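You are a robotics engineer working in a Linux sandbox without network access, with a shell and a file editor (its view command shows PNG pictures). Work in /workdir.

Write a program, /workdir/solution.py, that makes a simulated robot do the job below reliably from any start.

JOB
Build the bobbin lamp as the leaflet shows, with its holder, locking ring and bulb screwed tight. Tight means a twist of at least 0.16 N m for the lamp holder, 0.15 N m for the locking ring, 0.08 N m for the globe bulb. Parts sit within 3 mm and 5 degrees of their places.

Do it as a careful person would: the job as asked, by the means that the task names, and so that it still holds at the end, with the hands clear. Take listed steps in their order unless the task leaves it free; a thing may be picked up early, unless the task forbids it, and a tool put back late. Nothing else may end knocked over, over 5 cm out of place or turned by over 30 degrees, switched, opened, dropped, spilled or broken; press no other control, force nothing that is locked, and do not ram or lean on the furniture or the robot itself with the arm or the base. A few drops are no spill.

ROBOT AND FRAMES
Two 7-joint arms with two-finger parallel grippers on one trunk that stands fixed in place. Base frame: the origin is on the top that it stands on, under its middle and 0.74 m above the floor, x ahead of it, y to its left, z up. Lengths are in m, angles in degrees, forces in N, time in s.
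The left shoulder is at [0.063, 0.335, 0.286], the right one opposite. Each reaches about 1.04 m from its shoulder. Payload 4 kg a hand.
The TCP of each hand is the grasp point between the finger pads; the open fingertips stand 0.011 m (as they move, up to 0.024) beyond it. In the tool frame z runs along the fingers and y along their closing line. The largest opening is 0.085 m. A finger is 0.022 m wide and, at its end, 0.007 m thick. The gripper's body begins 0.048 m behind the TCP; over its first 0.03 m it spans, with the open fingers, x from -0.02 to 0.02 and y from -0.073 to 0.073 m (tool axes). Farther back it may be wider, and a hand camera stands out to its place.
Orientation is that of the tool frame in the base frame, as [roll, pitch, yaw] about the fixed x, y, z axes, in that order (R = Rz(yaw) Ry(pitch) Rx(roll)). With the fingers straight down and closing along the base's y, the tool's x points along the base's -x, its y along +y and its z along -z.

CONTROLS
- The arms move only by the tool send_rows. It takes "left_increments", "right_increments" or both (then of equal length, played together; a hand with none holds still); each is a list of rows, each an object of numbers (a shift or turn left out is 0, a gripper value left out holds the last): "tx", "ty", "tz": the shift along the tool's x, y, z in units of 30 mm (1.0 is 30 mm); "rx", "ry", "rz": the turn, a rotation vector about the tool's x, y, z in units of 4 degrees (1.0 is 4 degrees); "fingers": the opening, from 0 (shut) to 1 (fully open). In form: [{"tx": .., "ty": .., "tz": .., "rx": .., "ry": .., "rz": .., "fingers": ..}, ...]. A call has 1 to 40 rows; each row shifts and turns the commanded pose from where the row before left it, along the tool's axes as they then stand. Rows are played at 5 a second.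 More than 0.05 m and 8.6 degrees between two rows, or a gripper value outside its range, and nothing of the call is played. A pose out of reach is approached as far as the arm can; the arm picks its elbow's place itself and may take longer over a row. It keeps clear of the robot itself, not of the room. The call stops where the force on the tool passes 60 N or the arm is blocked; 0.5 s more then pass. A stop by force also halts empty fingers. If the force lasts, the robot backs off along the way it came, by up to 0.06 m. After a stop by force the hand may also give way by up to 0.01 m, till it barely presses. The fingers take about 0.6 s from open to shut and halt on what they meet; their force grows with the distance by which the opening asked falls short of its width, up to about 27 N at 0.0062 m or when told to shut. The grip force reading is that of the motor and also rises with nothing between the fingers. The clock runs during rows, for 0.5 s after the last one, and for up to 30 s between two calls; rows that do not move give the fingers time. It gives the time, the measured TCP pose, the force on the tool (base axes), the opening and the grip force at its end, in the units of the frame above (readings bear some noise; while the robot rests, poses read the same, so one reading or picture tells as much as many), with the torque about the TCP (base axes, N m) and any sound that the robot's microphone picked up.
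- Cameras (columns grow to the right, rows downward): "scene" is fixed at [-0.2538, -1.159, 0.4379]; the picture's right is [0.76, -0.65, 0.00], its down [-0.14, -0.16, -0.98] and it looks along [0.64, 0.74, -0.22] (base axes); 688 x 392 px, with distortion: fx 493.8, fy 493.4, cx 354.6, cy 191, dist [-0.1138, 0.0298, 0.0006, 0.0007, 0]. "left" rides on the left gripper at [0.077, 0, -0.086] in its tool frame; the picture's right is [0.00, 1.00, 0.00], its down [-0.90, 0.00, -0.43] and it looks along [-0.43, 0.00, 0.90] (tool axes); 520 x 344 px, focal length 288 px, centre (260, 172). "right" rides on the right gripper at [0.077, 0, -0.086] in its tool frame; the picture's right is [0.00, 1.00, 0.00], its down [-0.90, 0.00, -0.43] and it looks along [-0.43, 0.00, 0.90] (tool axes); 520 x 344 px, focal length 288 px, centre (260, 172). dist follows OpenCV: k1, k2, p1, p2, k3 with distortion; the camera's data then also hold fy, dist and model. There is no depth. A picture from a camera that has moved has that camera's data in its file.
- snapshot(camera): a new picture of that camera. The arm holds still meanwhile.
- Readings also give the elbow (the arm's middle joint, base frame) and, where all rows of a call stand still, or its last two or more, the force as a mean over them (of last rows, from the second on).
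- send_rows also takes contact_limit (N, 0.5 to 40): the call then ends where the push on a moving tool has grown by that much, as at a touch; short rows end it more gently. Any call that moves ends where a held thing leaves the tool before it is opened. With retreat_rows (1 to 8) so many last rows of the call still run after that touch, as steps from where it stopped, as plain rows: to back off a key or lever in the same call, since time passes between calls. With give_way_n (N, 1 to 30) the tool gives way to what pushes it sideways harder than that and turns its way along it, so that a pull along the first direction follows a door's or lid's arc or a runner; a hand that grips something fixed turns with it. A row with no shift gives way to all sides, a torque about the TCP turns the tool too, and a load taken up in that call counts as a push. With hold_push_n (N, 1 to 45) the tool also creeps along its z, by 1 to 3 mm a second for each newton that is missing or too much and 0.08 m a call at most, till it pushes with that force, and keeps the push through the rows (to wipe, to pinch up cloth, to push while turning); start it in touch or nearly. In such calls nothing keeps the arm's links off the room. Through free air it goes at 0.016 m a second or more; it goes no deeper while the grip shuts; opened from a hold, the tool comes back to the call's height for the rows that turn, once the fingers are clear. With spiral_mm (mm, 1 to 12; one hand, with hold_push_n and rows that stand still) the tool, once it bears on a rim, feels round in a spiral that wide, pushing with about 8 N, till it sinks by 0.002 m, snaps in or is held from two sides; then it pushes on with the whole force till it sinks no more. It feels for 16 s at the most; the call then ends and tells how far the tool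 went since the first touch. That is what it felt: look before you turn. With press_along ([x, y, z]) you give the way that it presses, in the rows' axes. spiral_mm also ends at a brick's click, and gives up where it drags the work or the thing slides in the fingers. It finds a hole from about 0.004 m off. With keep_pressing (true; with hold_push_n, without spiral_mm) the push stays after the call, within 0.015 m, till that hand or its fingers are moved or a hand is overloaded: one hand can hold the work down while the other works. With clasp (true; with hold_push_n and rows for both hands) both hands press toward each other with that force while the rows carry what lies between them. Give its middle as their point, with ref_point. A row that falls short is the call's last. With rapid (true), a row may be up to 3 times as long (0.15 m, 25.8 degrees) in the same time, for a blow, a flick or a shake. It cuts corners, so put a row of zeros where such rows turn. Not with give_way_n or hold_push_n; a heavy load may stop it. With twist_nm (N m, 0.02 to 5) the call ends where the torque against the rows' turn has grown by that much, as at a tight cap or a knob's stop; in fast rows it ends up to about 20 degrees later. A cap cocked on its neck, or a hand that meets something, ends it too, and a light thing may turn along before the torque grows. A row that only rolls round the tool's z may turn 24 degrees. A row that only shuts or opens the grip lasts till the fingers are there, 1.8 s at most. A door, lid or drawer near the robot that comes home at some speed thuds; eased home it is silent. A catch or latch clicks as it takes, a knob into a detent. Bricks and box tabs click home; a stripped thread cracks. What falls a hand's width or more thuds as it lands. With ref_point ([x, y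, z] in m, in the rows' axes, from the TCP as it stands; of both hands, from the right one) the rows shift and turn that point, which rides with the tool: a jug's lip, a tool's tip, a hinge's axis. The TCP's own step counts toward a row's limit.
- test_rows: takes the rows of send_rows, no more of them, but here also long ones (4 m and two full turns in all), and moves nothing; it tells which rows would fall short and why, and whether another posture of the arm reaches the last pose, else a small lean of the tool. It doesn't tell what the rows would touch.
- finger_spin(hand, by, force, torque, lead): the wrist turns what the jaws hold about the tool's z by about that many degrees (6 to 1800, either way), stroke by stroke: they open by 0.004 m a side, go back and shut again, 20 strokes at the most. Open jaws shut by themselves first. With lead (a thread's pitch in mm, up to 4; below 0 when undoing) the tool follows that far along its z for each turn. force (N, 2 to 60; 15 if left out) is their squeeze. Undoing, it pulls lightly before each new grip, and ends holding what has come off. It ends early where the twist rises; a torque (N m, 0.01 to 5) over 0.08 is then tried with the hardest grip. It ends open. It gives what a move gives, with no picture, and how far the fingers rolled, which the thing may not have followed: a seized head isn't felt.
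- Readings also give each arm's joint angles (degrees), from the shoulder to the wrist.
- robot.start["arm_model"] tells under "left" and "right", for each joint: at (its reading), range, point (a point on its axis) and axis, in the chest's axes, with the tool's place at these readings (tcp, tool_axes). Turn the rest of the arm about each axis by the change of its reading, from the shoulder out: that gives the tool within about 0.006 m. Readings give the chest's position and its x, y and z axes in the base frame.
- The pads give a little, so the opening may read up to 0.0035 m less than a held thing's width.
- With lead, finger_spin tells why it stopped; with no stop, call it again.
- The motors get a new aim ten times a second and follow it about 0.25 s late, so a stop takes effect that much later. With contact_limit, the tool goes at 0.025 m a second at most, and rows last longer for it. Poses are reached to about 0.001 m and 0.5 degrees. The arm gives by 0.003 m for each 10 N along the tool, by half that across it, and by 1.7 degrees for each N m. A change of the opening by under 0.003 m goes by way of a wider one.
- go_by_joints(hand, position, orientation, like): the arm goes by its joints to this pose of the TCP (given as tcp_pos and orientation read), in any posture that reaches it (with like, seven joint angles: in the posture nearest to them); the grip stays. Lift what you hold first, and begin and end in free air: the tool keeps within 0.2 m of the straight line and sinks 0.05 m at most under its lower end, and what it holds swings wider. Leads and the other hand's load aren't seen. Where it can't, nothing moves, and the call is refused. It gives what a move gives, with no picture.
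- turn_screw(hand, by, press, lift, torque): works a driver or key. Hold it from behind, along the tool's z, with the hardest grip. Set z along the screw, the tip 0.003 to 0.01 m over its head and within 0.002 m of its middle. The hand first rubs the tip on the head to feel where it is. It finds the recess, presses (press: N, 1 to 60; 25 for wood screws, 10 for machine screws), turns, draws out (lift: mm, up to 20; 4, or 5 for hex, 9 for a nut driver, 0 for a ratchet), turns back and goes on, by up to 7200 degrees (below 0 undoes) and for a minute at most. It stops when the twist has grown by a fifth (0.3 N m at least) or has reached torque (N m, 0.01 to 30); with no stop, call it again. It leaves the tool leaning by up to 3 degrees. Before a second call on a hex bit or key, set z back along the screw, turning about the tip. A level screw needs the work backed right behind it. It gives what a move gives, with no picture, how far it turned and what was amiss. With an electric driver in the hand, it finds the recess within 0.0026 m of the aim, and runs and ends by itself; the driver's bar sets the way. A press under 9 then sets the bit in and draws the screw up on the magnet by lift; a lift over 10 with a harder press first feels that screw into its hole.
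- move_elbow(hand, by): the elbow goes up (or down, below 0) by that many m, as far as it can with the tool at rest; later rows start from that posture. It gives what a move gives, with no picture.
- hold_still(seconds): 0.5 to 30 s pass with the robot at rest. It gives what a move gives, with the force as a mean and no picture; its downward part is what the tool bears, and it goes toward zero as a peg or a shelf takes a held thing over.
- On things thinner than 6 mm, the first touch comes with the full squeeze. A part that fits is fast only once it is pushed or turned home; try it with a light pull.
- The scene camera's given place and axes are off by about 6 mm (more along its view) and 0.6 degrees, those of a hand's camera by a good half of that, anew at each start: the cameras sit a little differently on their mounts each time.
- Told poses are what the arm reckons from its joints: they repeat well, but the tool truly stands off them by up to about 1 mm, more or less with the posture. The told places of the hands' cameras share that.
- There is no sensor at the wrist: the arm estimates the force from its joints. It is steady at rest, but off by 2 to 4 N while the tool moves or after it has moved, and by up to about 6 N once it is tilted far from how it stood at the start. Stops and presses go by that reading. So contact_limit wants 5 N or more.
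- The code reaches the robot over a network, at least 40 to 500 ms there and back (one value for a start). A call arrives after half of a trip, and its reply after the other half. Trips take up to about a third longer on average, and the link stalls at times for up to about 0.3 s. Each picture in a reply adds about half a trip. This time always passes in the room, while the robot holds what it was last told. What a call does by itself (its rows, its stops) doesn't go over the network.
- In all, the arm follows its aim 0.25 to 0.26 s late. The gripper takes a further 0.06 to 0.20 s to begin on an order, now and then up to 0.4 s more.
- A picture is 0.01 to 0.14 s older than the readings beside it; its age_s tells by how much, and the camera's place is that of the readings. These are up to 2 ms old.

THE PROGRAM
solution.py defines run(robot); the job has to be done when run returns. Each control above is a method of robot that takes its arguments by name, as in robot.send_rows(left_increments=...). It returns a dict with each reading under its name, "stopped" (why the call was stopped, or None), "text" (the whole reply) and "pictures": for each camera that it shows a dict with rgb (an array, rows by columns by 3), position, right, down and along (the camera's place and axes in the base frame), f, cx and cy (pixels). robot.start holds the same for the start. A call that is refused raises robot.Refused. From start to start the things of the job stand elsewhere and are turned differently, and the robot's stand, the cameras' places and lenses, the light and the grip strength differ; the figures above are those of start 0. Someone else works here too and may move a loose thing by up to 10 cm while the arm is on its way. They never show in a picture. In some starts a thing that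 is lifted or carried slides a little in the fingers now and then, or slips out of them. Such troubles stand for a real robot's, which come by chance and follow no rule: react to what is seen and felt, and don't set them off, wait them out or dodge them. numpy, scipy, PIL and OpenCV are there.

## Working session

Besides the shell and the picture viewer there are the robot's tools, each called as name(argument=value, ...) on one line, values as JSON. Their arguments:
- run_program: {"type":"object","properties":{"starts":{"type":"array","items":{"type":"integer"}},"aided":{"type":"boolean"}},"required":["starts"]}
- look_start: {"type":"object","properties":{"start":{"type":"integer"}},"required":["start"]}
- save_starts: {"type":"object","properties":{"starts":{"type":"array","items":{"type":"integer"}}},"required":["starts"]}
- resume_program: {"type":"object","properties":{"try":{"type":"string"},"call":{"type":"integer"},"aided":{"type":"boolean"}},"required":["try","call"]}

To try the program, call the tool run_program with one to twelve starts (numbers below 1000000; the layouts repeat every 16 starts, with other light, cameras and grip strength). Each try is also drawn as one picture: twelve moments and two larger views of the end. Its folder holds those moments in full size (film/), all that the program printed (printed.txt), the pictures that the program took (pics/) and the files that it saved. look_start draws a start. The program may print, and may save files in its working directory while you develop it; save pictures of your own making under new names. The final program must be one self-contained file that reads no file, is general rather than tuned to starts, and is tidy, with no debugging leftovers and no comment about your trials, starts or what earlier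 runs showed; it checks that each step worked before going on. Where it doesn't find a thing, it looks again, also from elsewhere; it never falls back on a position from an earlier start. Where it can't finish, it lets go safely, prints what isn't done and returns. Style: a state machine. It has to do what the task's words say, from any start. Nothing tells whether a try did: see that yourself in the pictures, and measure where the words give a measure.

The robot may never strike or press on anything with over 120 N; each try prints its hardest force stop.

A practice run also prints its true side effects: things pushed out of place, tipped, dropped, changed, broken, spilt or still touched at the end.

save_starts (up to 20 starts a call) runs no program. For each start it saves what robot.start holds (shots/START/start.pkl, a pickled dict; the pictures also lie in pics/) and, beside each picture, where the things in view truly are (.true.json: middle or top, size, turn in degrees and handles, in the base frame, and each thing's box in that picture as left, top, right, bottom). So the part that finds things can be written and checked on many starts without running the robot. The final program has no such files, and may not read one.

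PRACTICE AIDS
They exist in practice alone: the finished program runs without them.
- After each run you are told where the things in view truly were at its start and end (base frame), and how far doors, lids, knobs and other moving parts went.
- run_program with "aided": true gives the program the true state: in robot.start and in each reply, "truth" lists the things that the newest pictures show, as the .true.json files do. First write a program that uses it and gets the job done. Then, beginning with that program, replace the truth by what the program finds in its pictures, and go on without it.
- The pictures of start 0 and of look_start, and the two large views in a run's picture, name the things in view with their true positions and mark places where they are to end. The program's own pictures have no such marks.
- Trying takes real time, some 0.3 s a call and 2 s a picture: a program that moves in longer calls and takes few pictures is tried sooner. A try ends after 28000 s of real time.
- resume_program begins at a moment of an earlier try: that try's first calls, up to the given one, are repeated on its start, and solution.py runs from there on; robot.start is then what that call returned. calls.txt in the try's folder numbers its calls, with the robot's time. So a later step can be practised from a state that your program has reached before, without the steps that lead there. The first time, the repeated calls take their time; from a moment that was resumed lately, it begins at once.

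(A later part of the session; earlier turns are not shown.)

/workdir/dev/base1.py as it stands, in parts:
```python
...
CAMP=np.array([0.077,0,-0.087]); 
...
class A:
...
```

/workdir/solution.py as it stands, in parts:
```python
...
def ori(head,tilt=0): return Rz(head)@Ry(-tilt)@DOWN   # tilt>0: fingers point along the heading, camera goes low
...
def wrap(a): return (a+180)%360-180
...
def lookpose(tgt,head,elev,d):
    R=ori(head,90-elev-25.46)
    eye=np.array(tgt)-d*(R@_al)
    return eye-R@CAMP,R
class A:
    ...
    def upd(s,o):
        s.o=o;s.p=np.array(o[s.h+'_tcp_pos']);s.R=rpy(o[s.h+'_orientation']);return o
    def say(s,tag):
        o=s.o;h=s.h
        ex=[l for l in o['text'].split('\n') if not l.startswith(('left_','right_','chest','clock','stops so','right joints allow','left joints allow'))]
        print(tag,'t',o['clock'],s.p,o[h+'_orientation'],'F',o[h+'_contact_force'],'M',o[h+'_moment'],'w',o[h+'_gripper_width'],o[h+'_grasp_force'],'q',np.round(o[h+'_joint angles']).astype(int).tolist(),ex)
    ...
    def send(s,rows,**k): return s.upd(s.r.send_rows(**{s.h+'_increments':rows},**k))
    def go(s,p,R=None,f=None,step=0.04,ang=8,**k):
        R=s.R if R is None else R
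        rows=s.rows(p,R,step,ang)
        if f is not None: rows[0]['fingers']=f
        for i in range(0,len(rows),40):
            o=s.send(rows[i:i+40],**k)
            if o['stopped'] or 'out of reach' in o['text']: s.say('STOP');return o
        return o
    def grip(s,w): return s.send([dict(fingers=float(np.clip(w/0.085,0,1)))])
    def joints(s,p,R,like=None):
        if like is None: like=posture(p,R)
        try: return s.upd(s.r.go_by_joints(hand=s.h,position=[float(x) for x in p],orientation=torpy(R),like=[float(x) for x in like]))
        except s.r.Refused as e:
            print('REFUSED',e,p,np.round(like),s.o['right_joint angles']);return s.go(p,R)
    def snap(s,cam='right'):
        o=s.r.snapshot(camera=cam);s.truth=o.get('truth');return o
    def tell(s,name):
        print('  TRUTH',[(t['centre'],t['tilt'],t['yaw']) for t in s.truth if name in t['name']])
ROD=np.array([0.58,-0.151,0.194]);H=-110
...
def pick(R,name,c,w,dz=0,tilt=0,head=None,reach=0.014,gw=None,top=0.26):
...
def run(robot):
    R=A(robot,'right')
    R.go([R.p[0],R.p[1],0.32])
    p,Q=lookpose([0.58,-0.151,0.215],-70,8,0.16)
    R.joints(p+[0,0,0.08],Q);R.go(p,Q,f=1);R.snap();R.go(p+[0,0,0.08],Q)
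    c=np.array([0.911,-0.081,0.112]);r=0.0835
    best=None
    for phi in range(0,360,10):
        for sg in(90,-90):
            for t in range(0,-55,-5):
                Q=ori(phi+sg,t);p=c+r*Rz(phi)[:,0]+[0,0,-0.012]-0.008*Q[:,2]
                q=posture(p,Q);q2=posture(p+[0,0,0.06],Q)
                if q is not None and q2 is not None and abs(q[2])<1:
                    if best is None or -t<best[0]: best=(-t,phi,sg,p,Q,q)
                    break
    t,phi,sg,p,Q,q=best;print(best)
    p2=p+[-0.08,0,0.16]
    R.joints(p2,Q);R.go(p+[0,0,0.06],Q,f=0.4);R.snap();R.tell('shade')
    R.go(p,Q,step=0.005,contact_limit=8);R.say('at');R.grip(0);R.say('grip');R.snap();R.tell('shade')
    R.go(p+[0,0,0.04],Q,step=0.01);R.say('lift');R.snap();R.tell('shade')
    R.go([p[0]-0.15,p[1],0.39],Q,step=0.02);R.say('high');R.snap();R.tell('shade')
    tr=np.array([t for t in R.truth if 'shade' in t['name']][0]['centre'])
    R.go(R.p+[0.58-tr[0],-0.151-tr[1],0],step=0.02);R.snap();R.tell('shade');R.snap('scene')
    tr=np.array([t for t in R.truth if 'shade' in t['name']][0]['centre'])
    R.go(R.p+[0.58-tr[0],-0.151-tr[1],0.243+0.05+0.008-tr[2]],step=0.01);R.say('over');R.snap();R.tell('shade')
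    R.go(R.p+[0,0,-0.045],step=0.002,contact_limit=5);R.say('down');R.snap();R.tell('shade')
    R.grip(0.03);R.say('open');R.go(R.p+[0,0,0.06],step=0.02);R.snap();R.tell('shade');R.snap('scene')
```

View /workdir/pics/a.png

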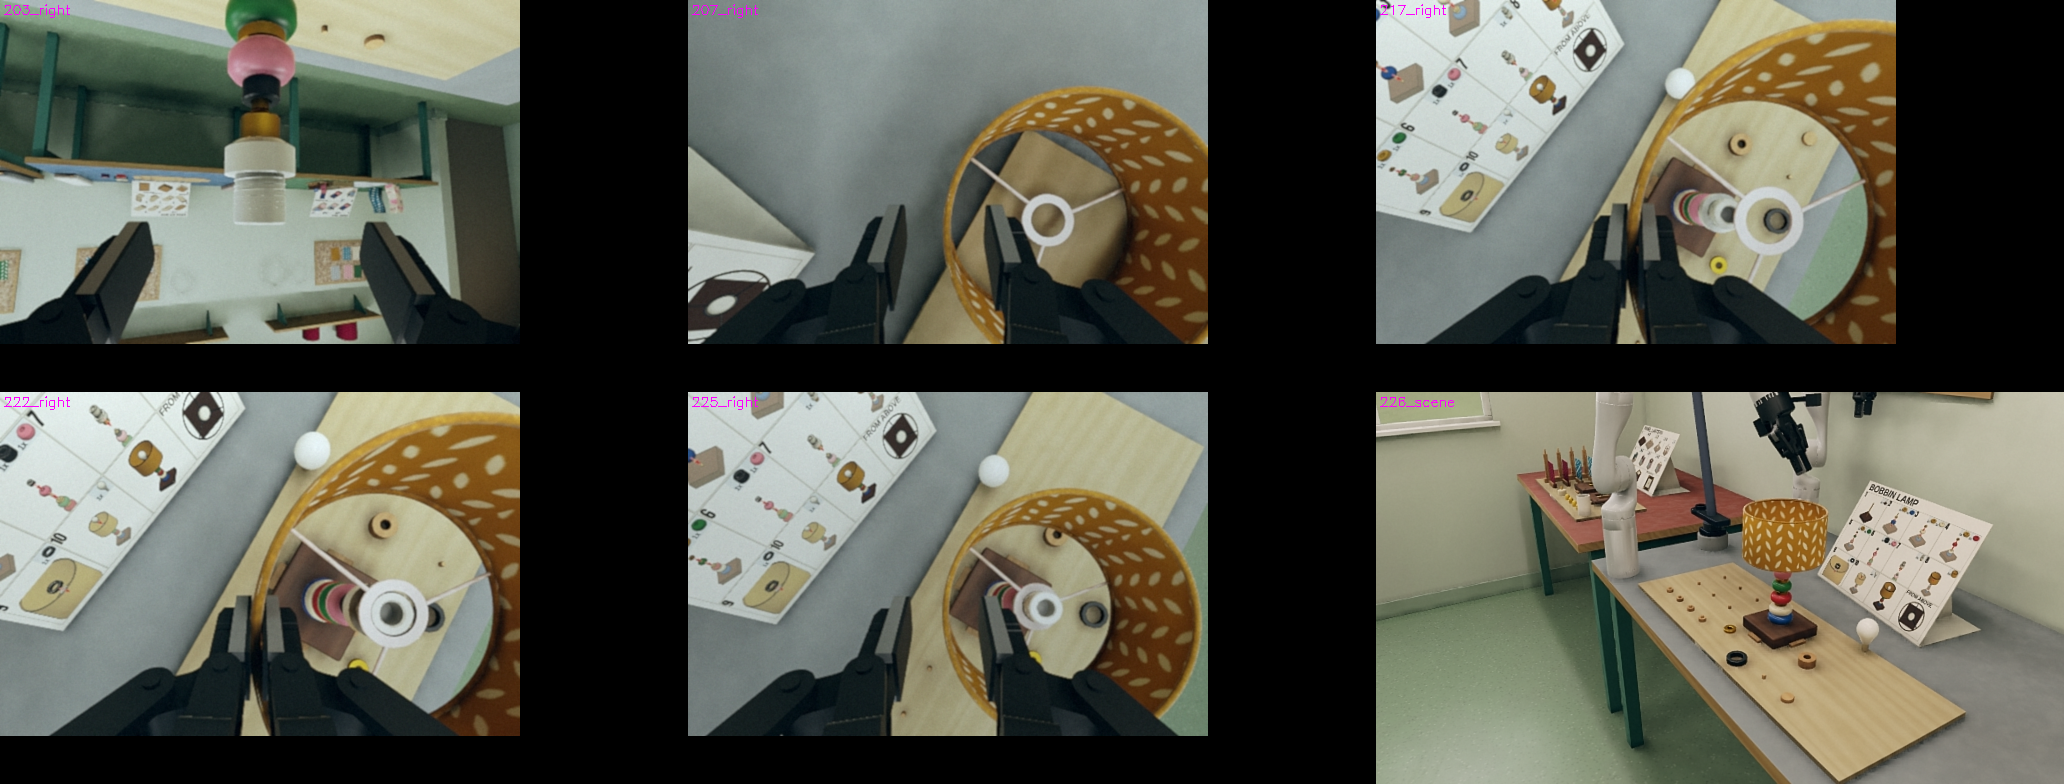

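```bash
cd /workdir; python3 - <<'E'
s=open('solution.py').read()
s=s.replace("""    p,Q=lookpose([0.58,-0.151,0.215],-70,8,0.16)
    R.joints(p+[0,0,0.08],Q);R.go(p,Q,f=1);R.snap();R.go(p+[0,0,0.08],Q)
""","")
s=s.replace("R.snap('scene')","0")
s+='''
    R.go([R.p[0],R.p[1],0.36]);R.go([0.5,-0.33,0.36])
    pick(R,'ring',[0.634,-0.295],0.042,0,0,180,0.019,None,0.35)
    Q=ori(H)
    R.joints(ROD+[0,0,0.15],Q);R.snap();R.tell('ring')
    R.go([ROD[0],ROD[1],0.243+0.006+0.019+0.004],Q,step=0.02);R.say('near');R.snap();R.tell('ring')
    R.go([R.p[0],R.p[1],0.235],Q,step=0.002,contact_limit=5);R.say('down');R.snap();R.tell('ring')
    for k in range(4):
        o=R.upd(robot.finger_spin(hand='right',by=720,force=20,torque=0.2,lead=2.0));R.say('spin');R.snap();R.tell('ring');R.tell('shade');R.tell('holder')
        if 'twist' in o['text']: break
    R.go([R.p[0],R.p[1],0.37]);R.snap()
    R.joints([0.72,-0.10,0.33],ori(200,-25));R.go([0.72,-0.05,0.2])
    pick(R,'bulb',[0.739,-0.045],0.045,0.0145,-10,None,0.012,None,0.16)
    R.snap();R.tell('bulb')
    R.go([0.72,-0.05,0.2],ori(203,-25));R.go([0.69,-0.07,0.39]);R.snap();R.tell('bulb')
    Q=ori(H,-10);off=-0.012*Q[:,2]
    R.go(np.array([ROD[0],ROD[1],0.37])+off,Q);R.snap();R.tell('bulb')
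    R.go(np.array([ROD[0],ROD[1],0.243+0.0525+0.004])+off,Q,step=0.02);R.say('near');R.snap();R.tell('bulb')
    R.go([R.p[0],R.p[1],0.27],Q,step=0.002,contact_limit=5);R.say('down');R.snap();R.tell('bulb')
    R.grip(0.065);R.snap();R.tell('bulb');Q=ori(H)
    R.go([ROD[0],ROD[1],R.p[2]],Q);R.snap();R.tell('bulb')
    for k in range(4):
        o=R.upd(robot.finger_spin(hand='right',by=720,force=15,torque=0.11,lead=2.0));R.say('spin');R.snap();R.tell('bulb');R.tell('ring');R.tell('holder')
        if 'twist' in o['text']: break
    R.go([R.p[0],R.p[1],0.39]);R.snap();R.snap('scene')
'''
open('solution.py','w').write(s)
E
```

```text
(no output)
```

resume_program(try="runs/012_start5", call=163, aided=true)

```text
start 5: the program ran to its end; ended at 559 s after 69 calls; force stops 0; side effects: none; picture: runs/014_start5/film.png
truly, at the start (base frame, m): wooden bobbin middle [0.357, -0.043, 0.022], turned 69.0 degrees; brass spacer middle [0.45, -0.276, 0.024], turned 0.0 degrees; wooden bobbin middle [0.249, -0.212, 0.022], turned -43.0 degrees; brass spacer middle [0.39, -0.276, 0.024], turned 0.0 degrees; wooden bobbin middle [0.723, -0.362, 0.01], turned 97.0 degrees; brass spacer middle [0.33, -0.276, 0.024], turned 0.0 degrees; wooden bobbin middle [0.57, -0.305, 0.022], turned -101.0 degrees; brass spacer middle [0.27, -0.276, 0.024], turned 0.0 degrees; wooden bobbin middle [0.228, -0.032, 0.022], turned 162.0 degrees; neck collar middle [0.275, -0.37, 0.006], turned 11.0 degrees; leaf shade middle [0.911, -0.081, 0.061], turned -14.0 degrees; lamp holder middle [0.411, -0.137, 0.041], turned 5.0 degrees; locking ring middle [0.634, -0.295, 0.018], turned 25.0 degrees; globe bulb middle [0.739, -0.045, 0.05], turned -71.0 degrees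; lamp plinth middle [0.58, -0.151, 0.103], turned 0.0 degrees; lamp board middle [0.58, -0.181, 0.015], turned 0.0 degrees
truly, at the end (base frame, m): wooden bobbin middle [0.581, -0.151, 0.05], turned 41.0 degrees; brass spacer middle [0.523, -0.245, 0.016], turned 28.0 degrees; wooden bobbin middle [0.58, -0.151, 0.07], turned -6.0 degrees; brass spacer middle [0.58, -0.152, 0.084], turned -18.0 degrees; wooden bobbin middle [0.58, -0.152, 0.098], turned -108.0 degrees; brass spacer middle [0.58, -0.152, 0.112], turned 72.0 degrees; wooden bobbin middle [0.58, -0.152, 0.125], turned -35.0 degrees; brass spacer middle [0.58, -0.152, 0.139], turned 45.0 degrees; wooden bobbin middle [0.58, -0.152, 0.153], turned 163.0 degrees; leaf shade middle [0.58, -0.152, 0.241], turned -19.0 degrees; lamp holder middle [0.58, -0.152, 0.214], turned 46.0 degrees; locking ring middle [0.58, -0.152, 0.226], turned 92.0 degrees; globe bulb middle [0.58, -0.152, 0.263], turned -19.0 degrees; lamp plinth middle [0.58, -0.152, 0.103], turned -1.0 degrees; lamp board middle [0.58, -0.181, 0.015], turned 0.0 degrees; lamp leaflet middle [0.585, 0.206, 0.133], turned -8.0 degrees
ight hand): the force on the tool changed by as much as was asked; the commanded pose now lies on the row's line, as far along as the tool got"]
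  TRUTH [([0.58, -0.151, 0.232], 0, 100.0)]
spin t 456.0 [ 0.5801 -0.1514  0.2453] [179.9, 0.4, -109.8] F [0.9, -2.1, 0.1] M [0.21, 0.17, 0.11] w 0.0621 0.0 q [33, 37, 28, 69, -17, 78, -116] ['fingers rolled: 720.0', 'strokes: 5']
  TRUTH [([0.58, -0.151, 0.226], 0, 100.0)]
  TRUTH [([0.58, -0.151, 0.241], 0, -14.0)]
  TRUTH [([0.58, -0.151, 0.214], 0, 51.0)]
spin t 468.2 [ 0.58   -0.1509  0.2451] [179.9, 0.4, -118.8] F [1.3, -0.1, 0.2] M [-0.13, 0.4, 0.04] w 0.0621 0.0 q [34, 37, 30, 69, -18, 78, -125] ['fingers rolled: 2.0', 'strokes: 2', 'stopped: the twist at the wrist rose to the torque asked for']
  TRUTH [([0.58, -0.151, 0.226], 0, 91.0)]
  TRUTH [([0.58, -0.151, 0.241], 0, -19.0)]
  TRUTH [([0.58, -0.151, 0.214], 0, 46.0)]
grip t 486.2 [ 0.7373 -0.0459  0.0765] [-180.0, -9.9, 22.7] F [0.6, 0.0, 0.8] M [-0.02, 0.16, -0.02] w 0.0441 22.2 q [23, 64, 1, 42, -1, 64, 0] []
  TRUTH [([0.739, -0.045, 0.133], 0, -71.0)]
  TRUTH [([0.698, -0.068, 0.365], 15, -71.0)]
  TRUTH [([0.58, -0.151, 0.355], 0, -24.0)]
near t 494.2 [ 0.5795 -0.1533  0.3107] [179.8, -10.1, 70.0] F [1.2, -0.2, -0.9] M [-0.03, 0.08, 0.12] w 0.0441 22.0 q [7, 30, -13, 68, -2, 77, 52] []
  TRUTH [([0.58, -0.151, 0.284], 0, -24.0)]
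STOP t 496.9 [ 0.5794 -0.1534  0.295 ] [179.9, -10.0, 70.0] F [-0.2, -1.9, 1.4] M [0.09, 0.13, 0.17] w 0.0441 21.7 q [7, 30, -13, 70, -2, 74, 53] ["stopped in row 10 (right hand): the force on the tool changed by as much as was asked; the commanded pose now lies on the row's line, as far along as the tool got"]
down t 496.9 [ 0.5794 -0.1534  0.295 ] [179.9, -10.0, 70.0] F [-0.2, -1.9, 1.4] M [0.09, 0.13, 0.17] w 0.0441 21.7 q [7, 30, -13, 70, -2, 74, 53] ["stopped in row 10 (right hand): the force on the tool changed by as much as was asked; the commanded pose now lies on the row's line, as far along as the tool got"]
  TRUTH [([0.58, -0.152, 0.268], 0, -24.0)]
  TRUTH [([0.58, -0.152, 0.268], 0, -24.0)]
  TRUTH [([0.58, -0.152, 0.268], 0, -24.0)]
spin t 557.7 [ 0.5797 -0.1518  0.2905] [-179.9, 0.5, -44.5] F [1.7, -1.6, -0.7] M [0.07, 0.41, 0.07] w 0.0645 0.0 q [24, 34, 10, 62, -6, 84, -59] ['fingers rolled: 682.0', 'strokes: 6', 'stopped: the twist at the wrist rose to the torque asked for']
  TRUTH [([0.58, -0.152, 0.263], 0, -19.0)]
  TRUTH [([0.58, -0.152, 0.226], 0, 92.0)]
  TRUTH [([0.58, -0.152, 0.214], 0, 46.0)]
```

```bash
cd /workdir; D=$(ls -d runs/* | tail -1); echo $D; tail -n +15 $D/printed.txt | cut -c1-260 | head -30; tail -1 $D/calls.txt; ls $D/pics | grep png | tail -22 | tr '\n' ' '
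```

```text
runs/014_start5
STOP t 379.0 [ 0.5344 -0.0824  0.3124] [-179.9, -29.7, 30.3] F [-1.5, 2.1, 2.3] M [-0.2, -0.03, -0.2] w 0.0051 20.2 q [23, 12, -4, 99, -2, 39, 5] ["stopped in row 20 (right hand): the force on the tool changed by as much as was asked; the commanded pose now li
down t 379.0 [ 0.5344 -0.0824  0.3124] [-179.9, -29.7, 30.3] F [-1.5, 2.1, 2.3] M [-0.2, -0.03, -0.2] w 0.0051 20.2 q [23, 12, -4, 99, -2, 39, 5] ["stopped in row 20 (right hand): the force on the tool changed by as much as was asked; the commanded pose now li
  TRUTH [([0.58, -0.151, 0.267], 2, -14.0)]
open t 380.4 [ 0.5352 -0.0829  0.3124] [-179.9, -29.8, 30.3] F [-0.8, 1.5, 3.4] M [-0.21, 0.07, -0.13] w 0.03 0.0 q [23, 12, -4, 99, -2, 39, 5] []
  TRUTH [([0.58, -0.151, 0.241], 0, -14.0)]
grip t 394.6 [ 0.634  -0.2943  0.0371] [179.9, 0.0, 0.0] F [1.4, -1.8, -0.4] M [0.13, 0.24, -0.01] w 0.0423 22.0 q [4, 52, 0, 77, 0, 51, -3] []
  TRUTH [([0.58, -0.15, 0.325], 0, 99.0)]
near t 402.6 [ 0.5802 -0.1513  0.2711] [-180.0, -0.2, 69.8] F [0.6, -1.4, 0.0] M [0.18, 0.24, 0.08] w 0.0417 20.7 q [17, 35, -3, 65, 2, 80, 50] []
  TRUTH [([0.58, -0.151, 0.252], 0, 99.0)]
STOP t 405.9 [ 0.5802 -0.1513  0.2507] [180.0, -0.1, 70.3] F [1.1, -0.9, 1.1] M [0.0, 0.19, 0.07] w 0.0417 20.6 q [18, 35, -1, 67, 1, 77, 51] ["stopped in row 13 (right hand): the force on the tool changed by as much as was asked; the commanded pose now lies o
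down t 405.9 [ 0.5802 -0.1513  0.2507] [180.0, -0.1, 70.3] F [1.1, -0.9, 1.1] M [0.0, 0.19, 0.07] w 0.0417 20.6 q [18, 35, -1, 67, 1, 77, 51] ["stopped in row 13 (right hand): the force on the tool changed by as much as was asked; the commanded pose now lies o
  TRUTH [([0.58, -0.151, 0.232], 0, 100.0)]
spin t 456.0 [ 0.5801 -0.1514  0.2453] [179.9, 0.4, -109.8] F [0.9, -2.1, 0.1] M [0.21, 0.17, 0.11] w 0.0621 0.0 q [33, 37, 28, 69, -17, 78, -116] ['fingers rolled: 720.0', 'strokes: 5']
  TRUTH [([0.58, -0.151, 0.226], 0, 100.0)]
  TRUTH [([0.58, -0.151, 0.241], 0, -14.0)]
  TRUTH [([0.58, -0.151, 0.214], 0, 51.0)]
spin t 468.2 [ 0.58   -0.1509  0.2451] [179.9, 0.4, -118.8] F [1.3, -0.1, 0.2] M [-0.13, 0.4, 0.04] w 0.0621 0.0 q [34, 37, 30, 69, -18, 78, -125] ['fingers rolled: 2.0', 'strokes: 2', 'stopped: the twist at the wrist rose to the torque asked for']
  TRUTH [([0.58, -0.151, 0.226], 0, 91.0)]
  TRUTH [([0.58, -0.151, 0.241], 0, -19.0)]
  TRUTH [([0.58, -0.151, 0.214], 0, 46.0)]
grip t 486.2 [ 0.7373 -0.0459  0.0765] [-180.0, -9.9, 22.7] F [0.6, 0.0, 0.8] M [-0.02, 0.16, -0.02] w 0.0441 22.2 q [23, 64, 1, 42, -1, 64, 0] []
  TRUTH [([0.739, -0.045, 0.133], 0, -71.0)]
  TRUTH [([0.698, -0.068, 0.365], 15, -71.0)]
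  TRUTH [([0.58, -0.151, 0.355], 0, -24.0)]
near t 494.2 [ 0.5795 -0.1533  0.3107] [179.8, -10.1, 70.0] F [1.2, -0.2, -0.9] M [-0.03, 0.08, 0.12] w 0.0441 22.0 q [7, 30, -13, 68, -2, 77, 52] []
  TRUTH [([0.58, -0.151, 0.284], 0, -24.0)]
STOP t 496.9 [ 0.5794 -0.1534  0.295 ] [179.9, -10.0, 70.0] F [-0.2, -1.9, 1.4] M [0.09, 0.13, 0.17] w 0.0441 21.7 q [7, 30, -13, 70, -2, 74, 53] ["stopped in row 10 (right hand): the force on the tool changed by as much as was asked; the commanded pose now li
down t 496.9 [ 0.5794 -0.1534  0.295 ] [179.9, -10.0, 70.0] F [-0.2, -1.9, 1.4] M [0.09, 0.13, 0.17] w 0.0441 21.7 q [7, 30, -13, 70, -2, 74, 53] ["stopped in row 10 (right hand): the force on the tool changed by as much as was asked; the commanded pose now li
  TRUTH [([0.58, -0.152, 0.268], 0, -24.0)]
  TRUTH [([0.58, -0.152, 0.268], 0, -24.0)]
232 559.3 s snapshot
218_right.png 221_right.png 225_right.png 227_right.png 233_right.png 235_right.png 237_right.png 240_right.png 242_right.png 244_right.png 249_right.png 251_right.png 255_right.png 258_right.png 260_right.png 262_right.png 264_right.png 266_right.png 268_right.png 271_right.png 273_right.png 274_scene.png 
```

```bash
cd /workdir; cp solution.py dev/exp_top.py; cat dev/base1.py dev/proto.py - > solution.py <<'E'
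def run(robot):
    R=A(robot,'right')
    def yaws(): 
        R.snap();print('   ',{t['name'][-6:]:(t['yaw'],t['centre'][2]) for t in R.truth if t['name'] in('lamp holder','lamp plinth')})
    yaws()
    for tq in (0.2,0.26,0.32,0.4,0.5,0.65,0.9):
        o=R.upd(robot.finger_spin(hand='right',by=60,force=25,torque=tq,lead=1.0));print(tq,o['text'].split('chest axes')[1].split('\n')[1:],[l for l in o['text'].split('\n') if 'heard' in l]);yaws()
E
```

```text
(no output)
```

resume_program(try="runs/012_start5", call=163, aided=true)

```text
start 5: the program ran to its end; ended at 441 s after 15 calls; force stops 0; side effects: none; picture: runs/015_start5/film.png
truly, at the start (base frame, m): wooden bobbin middle [0.357, -0.043, 0.022], turned 69.0 degrees; brass spacer middle [0.45, -0.276, 0.024], turned 0.0 degrees; wooden bobbin middle [0.249, -0.212, 0.022], turned -43.0 degrees; brass spacer middle [0.39, -0.276, 0.024], turned 0.0 degrees; wooden bobbin middle [0.723, -0.362, 0.01], turned 97.0 degrees; brass spacer middle [0.33, -0.276, 0.024], turned 0.0 degrees; wooden bobbin middle [0.57, -0.305, 0.022], turned -101.0 degrees; brass spacer middle [0.27, -0.276, 0.024], turned 0.0 degrees; wooden bobbin middle [0.228, -0.032, 0.022], turned 162.0 degrees; neck collar middle [0.275, -0.37, 0.006], turned 11.0 degrees; leaf shade middle [0.911, -0.081, 0.061], turned -14.0 degrees; lamp holder middle [0.411, -0.137, 0.041], turned 5.0 degrees; locking ring middle [0.634, -0.295, 0.018], turned 25.0 degrees; globe bulb middle [0.739, -0.045, 0.05], turned -71.0 degrees; lamp plinth middle [0.58, -0.151, 0.103], turned 0.0 degrees; lamp board middle [0.58, -0.181, 0.015], turned 0.0 degrees
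truly, at the end (base frame, m): wooden bobbin middle [0.581, -0.151, 0.05], turned 40.0 degrees; brass spacer middle [0.523, -0.245, 0.016], turned 28.0 degrees; wooden bobbin middle [0.58, -0.151, 0.07], turned -7.0 degrees; brass spacer middle [0.58, -0.151, 0.084], turned -18.0 degrees; wooden bobbin middle [0.58, -0.151, 0.098], turned -108.0 degrees; brass spacer middle [0.58, -0.151, 0.112], turned 72.0 degrees; wooden bobbin middle [0.581, -0.151, 0.125], turned -33.0 degrees; brass spacer middle [0.581, -0.151, 0.139], turned 50.0 degrees; wooden bobbin middle [0.581, -0.151, 0.153], turned 167.0 degrees; neck collar middle [0.581, -0.151, 0.169], turned 97.0 degrees; leaf shade middle [0.911, -0.081, 0.061], turned -14.0 degrees; lamp holder middle [0.58, -0.151, 0.214], turned 42.0 degrees; locking ring middle [0.634, -0.295, 0.018], turned 25.0 degrees; globe bulb middle [0.739, -0.045, 0.05], turned -71.0 degrees; lamp plinth middle [0.58, -0.151, 0.103], turned -3.0 degrees; lamp board middle [0.58, -0.181, 0.015], turned 0.0 degrees
    {'holder': (51.0, 0.214), 'plinth': (0.0, 0.103)}
0.2 ['fingers rolled: 1.0', 'strokes: 2', 'stopped: the twist at the wrist rose to the torque asked for'] []
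    {'holder': (49.0, 0.214), 'plinth': (0.0, 0.103)}
0.26 ['fingers rolled: 2.0', 'strokes: 2', 'stopped: the twist at the wrist rose to the torque asked for'] []
    {'holder': (46.0, 0.214), 'plinth': (0.0, 0.103)}
0.32 ['fingers rolled: 1.0', 'strokes: 2', 'stopped: the twist at the wrist rose to the torque asked for'] []
    {'holder': (46.0, 0.214), 'plinth': (0.0, 0.103)}
0.4 ['fingers rolled: 47.0', 'strokes: 2', 'stopped: the twist at the wrist rose to the torque asked for'] []
    {'holder': (42.0, 0.214), 'plinth': (-2.0, 0.103)}
0.5 ['fingers rolled: 60.0', 'strokes: 1'] []
    {'holder': (42.0, 0.214), 'plinth': (-3.0, 0.103)}
0.65 ['fingers rolled: 60.0', 'strokes: 1'] []
    {'holder': (42.0, 0.214), 'plinth': (-3.0, 0.103)}
0.9 ['fingers rolled: 60.0', 'strokes: 1'] []
    {'holder': (42.0, 0.214), 'plinth': (-3.0, 0.103)}
```

```bash
cd /workdir; python3 - <<'E'
s=open('dev/exp_top.py').read()
s=s.replace("def run(robot):\n    R=A(robot,'right')\n",'''def curve(R,name,base,back,n,step):
    R.grip(0);R.send([dict(rz=-back/8)]*2);out=[]
    for k in range(n):
        o=R.send([dict(rz=step/4),{},{}]);heard=[l for l in o['text'].split('\\n') if 'heard' in l]
        y=''
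        if k%2==0:
            R.snap();d={t['name']:t['yaw'] for t in R.truth};y=(wrap(d.get(name,0)-d.get(base,0)),d.get('lamp plinth'))
        print(name,k*step+step-back,o['right_moment'][2],y,heard or '')
    R.grip(R.o['right_gripper_width']+0.015)
def run(robot):
    R=A(robot,'right')
    curve(R,'lamp holder','lamp plinth',24,16,3)
''')
s=s.replace("    R.go([R.p[0],R.p[1],0.37]);R.snap()\n","    curve(R,'locking ring','lamp holder',24,18,4)\n    R.go([R.p[0],R.p[1],0.37]);R.snap()\n")
s=s.replace("    R.go([R.p[0],R.p[1],0.39]);R.snap();R.snap('scene')","    curve(R,'globe bulb','lamp holder',24,18,4)\n    R.go([R.p[0],R.p[1],0.39]);R.snap();R.snap('scene')")
s=s.replace("torque=0.2,lead=2.0","torque=0.2,lead=3.0").replace("torque=0.11,lead=2.0","torque=0.11,lead=2.8")
open('solution.py','w').write(s)
E
```

```text
(no output)
```

resume_program(try="runs/012_start5", call=163, aided=true)

```text
start 5: the program ran to its end; ended at 640 s after 156 calls; force stops 0; side effects: none; picture: runs/016_start5/film.png
truly, at the start (base frame, m): wooden bobbin middle [0.357, -0.043, 0.022], turned 69.0 degrees; brass spacer middle [0.45, -0.276, 0.024], turned 0.0 degrees; wooden bobbin middle [0.249, -0.212, 0.022], turned -43.0 degrees; brass spacer middle [0.39, -0.276, 0.024], turned 0.0 degrees; wooden bobbin middle [0.723, -0.362, 0.01], turned 97.0 degrees; brass spacer middle [0.33, -0.276, 0.024], turned 0.0 degrees; wooden bobbin middle [0.57, -0.305, 0.022], turned -101.0 degrees; brass spacer middle [0.27, -0.276, 0.024], turned 0.0 degrees; wooden bobbin middle [0.228, -0.032, 0.022], turned 162.0 degrees; neck collar middle [0.275, -0.37, 0.006], turned 11.0 degrees; leaf shade middle [0.911, -0.081, 0.061], turned -14.0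 degrees; lamp holder middle [0.411, -0.137, 0.041], turned 5.0 degrees; locking ring middle [0.634, -0.295, 0.018], turned 25.0 degrees; globe bulb middle [0.739, -0.045, 0.05], turned -71.0 degrees; lamp plinth middle [0.58, -0.151, 0.103], turned 0.0 degrees; lamp board middle [0.58, -0.181, 0.015], turned 0.0 degrees
truly, at the end (base frame, m): wooden bobbin middle [0.581, -0.151, 0.05], turned 40.0 degrees; brass spacer middle [0.523, -0.245, 0.016], turned 28.0 degrees; wooden bobbin middle [0.58, -0.151, 0.07], turned -7.0 degrees; brass spacer middle [0.581, -0.151, 0.084], turned -23.0 degrees; wooden bobbin middle [0.581, -0.151, 0.098], turned -113.0 degrees; brass spacer middle [0.581, -0.151, 0.112], turned 67.0 degrees; wooden bobbin middle [0.581, -0.151, 0.125], turned -38.0 degrees; brass spacer middle [0.581, -0.151, 0.139], turned 45.0 degrees; wooden bobbin middle [0.581, -0.151, 0.153], turned 163.0 degrees; leaf shade middle [0.58, -0.151, 0.241], turned -17.0 degrees; lamp holder middle [0.58, -0.151, 0.214], turned 42.0 degrees; locking ring middle [0.58, -0.151, 0.226], turned 88.0 degrees; globe bulb middle [0.58, -0.151, 0.263], turned -30.0 degrees; lamp plinth middle [0.58, -0.151, 0.103], turned -3.0 degrees; lamp board middle [0.58, -0.181, 0.015], turned 0.0 degrees; lamp leaflet middle [0.585, 0.206, 0.133], turned -8.0 degrees
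g ring -4 0.27 (48.0, -1.0) 
locking ring 0 0.36  
locking ring 4 0.41 (47.0, -1.0) 
locking ring 8 0.57  
locking ring 12 0.51 (47.0, -2.0) 
locking ring 16 0.41  
locking ring 20 0.43 (46.0, -2.0) 
locking ring 24 0.39  
locking ring 28 0.34 (46.0, -2.0) 
locking ring 32 0.26  
locking ring 36 0.33 (46.0, -2.0) 
locking ring 40 0.62  
locking ring 44 0.54 (46.0, -3.0) 
locking ring 48 0.38  
grip t 540.1 [ 0.7369 -0.0452  0.0772] [179.9, -10.0, 22.7] F [0.6, -1.7, 3.3] M [0.2, 0.18, 0.07] w 0.0441 21.8 q [23, 64, 1, 42, -1, 64, 0] []
  TRUTH [([0.739, -0.045, 0.131], 0, -76.0)]
  TRUTH [([0.699, -0.068, 0.364], 15, -75.0)]
  TRUTH [([0.58, -0.151, 0.355], 0, -29.0)]
near t 548.2 [ 0.5807 -0.1527  0.3103] [179.7, -10.1, 70.0] F [1.1, 0.0, -0.9] M [0.03, 0.06, 0.1] w 0.0435 21.1 q [7, 30, -13, 68, -2, 77, 53] []
  TRUTH [([0.581, -0.151, 0.283], 0, -29.0)]
STOP t 550.8 [ 0.5794 -0.153   0.2956] [179.8, -10.1, 70.0] F [0.1, -1.8, -1.4] M [0.27, 0.16, 0.13] w 0.0435 21.2 q [7, 30, -13, 70, -2, 74, 53] ["stopped in row 9 (right hand): the force on the tool changed by as much as was asked; the commanded pose now lies on the row's line, as far along as the tool got"]
down t 550.8 [ 0.5794 -0.153   0.2956] [179.8, -10.1, 70.0] F [0.1, -1.8, -1.4] M [0.27, 0.16, 0.13] w 0.0435 21.2 q [7, 30, -13, 70, -2, 74, 53] ["stopped in row 9 (right hand): the force on the tool changed by as much as was asked; the commanded pose now lies on the row's line, as far along as the tool got"]
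  TRUTH [([0.58, -0.151, 0.268], 0, -29.0)]
  TRUTH [([0.58, -0.151, 0.268], 0, -29.0)]
  TRUTH [([0.58, -0.151, 0.268], 0, -29.0)]
spin t 611.4 [ 0.5801 -0.1512  0.2918] [178.9, 0.5, -43.7] F [1.2, -2.6, -1.4] M [0.35, 0.41, 0.09] w 0.0636 0.0 q [24, 35, 10, 60, -6, 86, -59] ['fingers rolled: 681.0', 'strokes: 6', 'stopped: the twist at the wrist rose to the torque asked for']
  TRUTH [([0.58, -0.151, 0.263], 0, -24.0)]
  TRUTH [([0.58, -0.151, 0.226], 0, 88.0)]
  TRUTH [([0.58, -0.151, 0.214], 0, 42.0)]
globe bulb -20 0.04 (-46.0, -2.0) 
globe bulb -16 0.03  
globe bulb -12 0.03 (-54.0, -2.0) 
globe bulb -8 -0.03  
globe bulb -4 0.04 (-61.0, -2.0) 
globe bulb 0 0.08  
globe bulb 4 0.21 (-69.0, -2.0) 
globe bulb 8 0.58  
globe bulb 12 0.46 (-72.0, -3.0) 
globe bulb 16 0.44  
globe bulb 20 0.44 (-72.0, -3.0) 
globe bulb 24 0.67  
globe bulb 28 0.73 (-72.0, -3.0) 
globe bulb 32 0.76  
globe bulb 36 0.64 (-72.0, -3.0) 
globe bulb 40 0.63  
globe bulb 44 0.56 (-72.0, -3.0) 
globe bulb 48 0.54
```

```bash
cd /workdir; D=$(ls -d runs/* | tail -1); echo $D; grep -E "^(lamp holder|locking ring)" $D/printed.txt | cut -d' ' -f3- | tr '\n' ';'; grep "^spin" $D/printed.txt | sed 's/.*q \[/[/'
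```

```text
runs/016_start5
-21 0.06 (72.0, 0.0) ;-18 0.08  ;-15 0.12 (66.0, 0.0) ;-12 0.16  ;-9 0.1 (61.0, 0.0) ;-6 0.18  ;-3 0.23 (55.0, 0.0) ;0 0.3  ;3 0.24 (49.0, 0.0) ;6 0.34  ;9 0.48 (44.0, 0.0) ;12 0.4  ;15 0.33 (44.0, 0.0) ;18 0.35  ;21 0.42 (44.0, 0.0) ;24 0.39  ;-20 0.15 (48.0, -1.0) ;-16 0.13  ;-12 0.27 (48.0, -1.0) ;-8 0.22  ;-4 0.27 (48.0, -1.0) ;0 0.36  ;4 0.41 (47.0, -1.0) ;8 0.57  ;12 0.51 (47.0, -2.0) ;16 0.41  ;20 0.43 (46.0, -2.0) ;24 0.39  ;28 0.34 (46.0, -2.0) ;32 0.26  ;36 0.33 (46.0, -2.0) ;40 0.62  ;44 0.54 (46.0, -3.0) ;48 0.38  ;[33, 37, 28, 68, -16, 79, -117] ['fingers rolled: 720.0', 'strokes: 5']
[34, 37, 29, 68, -17, 79, -122] ['fingers rolled: 2.0', 'strokes: 2', 'stopped: the twist at the wrist rose to the torque asked for']
[24, 35, 10, 60, -6, 86, -59] ['fingers rolled: 681.0', 'strokes: 6', 'stopped: the twist at the wrist rose to the torque asked for']
```

```bash
cd /workdir
cat dev/base1.py - > solution.py <<'E'
def run(robot):
    L=A(robot,'left');R=A(robot,'right');data=[]
    L.go([0.37,0.25,0.45],ori(30))
    def shot(tag):
        o=R.snap();data.append(dict(tag=tag,pic=o['pictures']['right'],o={k:v for k,v in R.o.items() if k not in('pictures','truth')},truth=R.truth))
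    def cam(eye,head,tilt):
        Q=ori(head,tilt);R.joints(np.array(eye)-Q@CAMP,Q)
    R.go([R.p[0],R.p[1],0.34])
    cam([0.42,-0.17,0.43],180,0);shot('s0')
    cam([0.56,-0.15,0.45],180,-15);shot('s1')
    cam([0.73,-0.17,0.43],180,-35);shot('s2')
    cam([0.58,-0.22,0.46],110,-30);shot('s3')
    for h in(110,200,290):
        R.joints([0.58,-0.151,0.245],ori(h));shot('rod%d'%h)
    pickle.dump(data,open('data.pkl','wb'))
E
```

```text
(no output)
```

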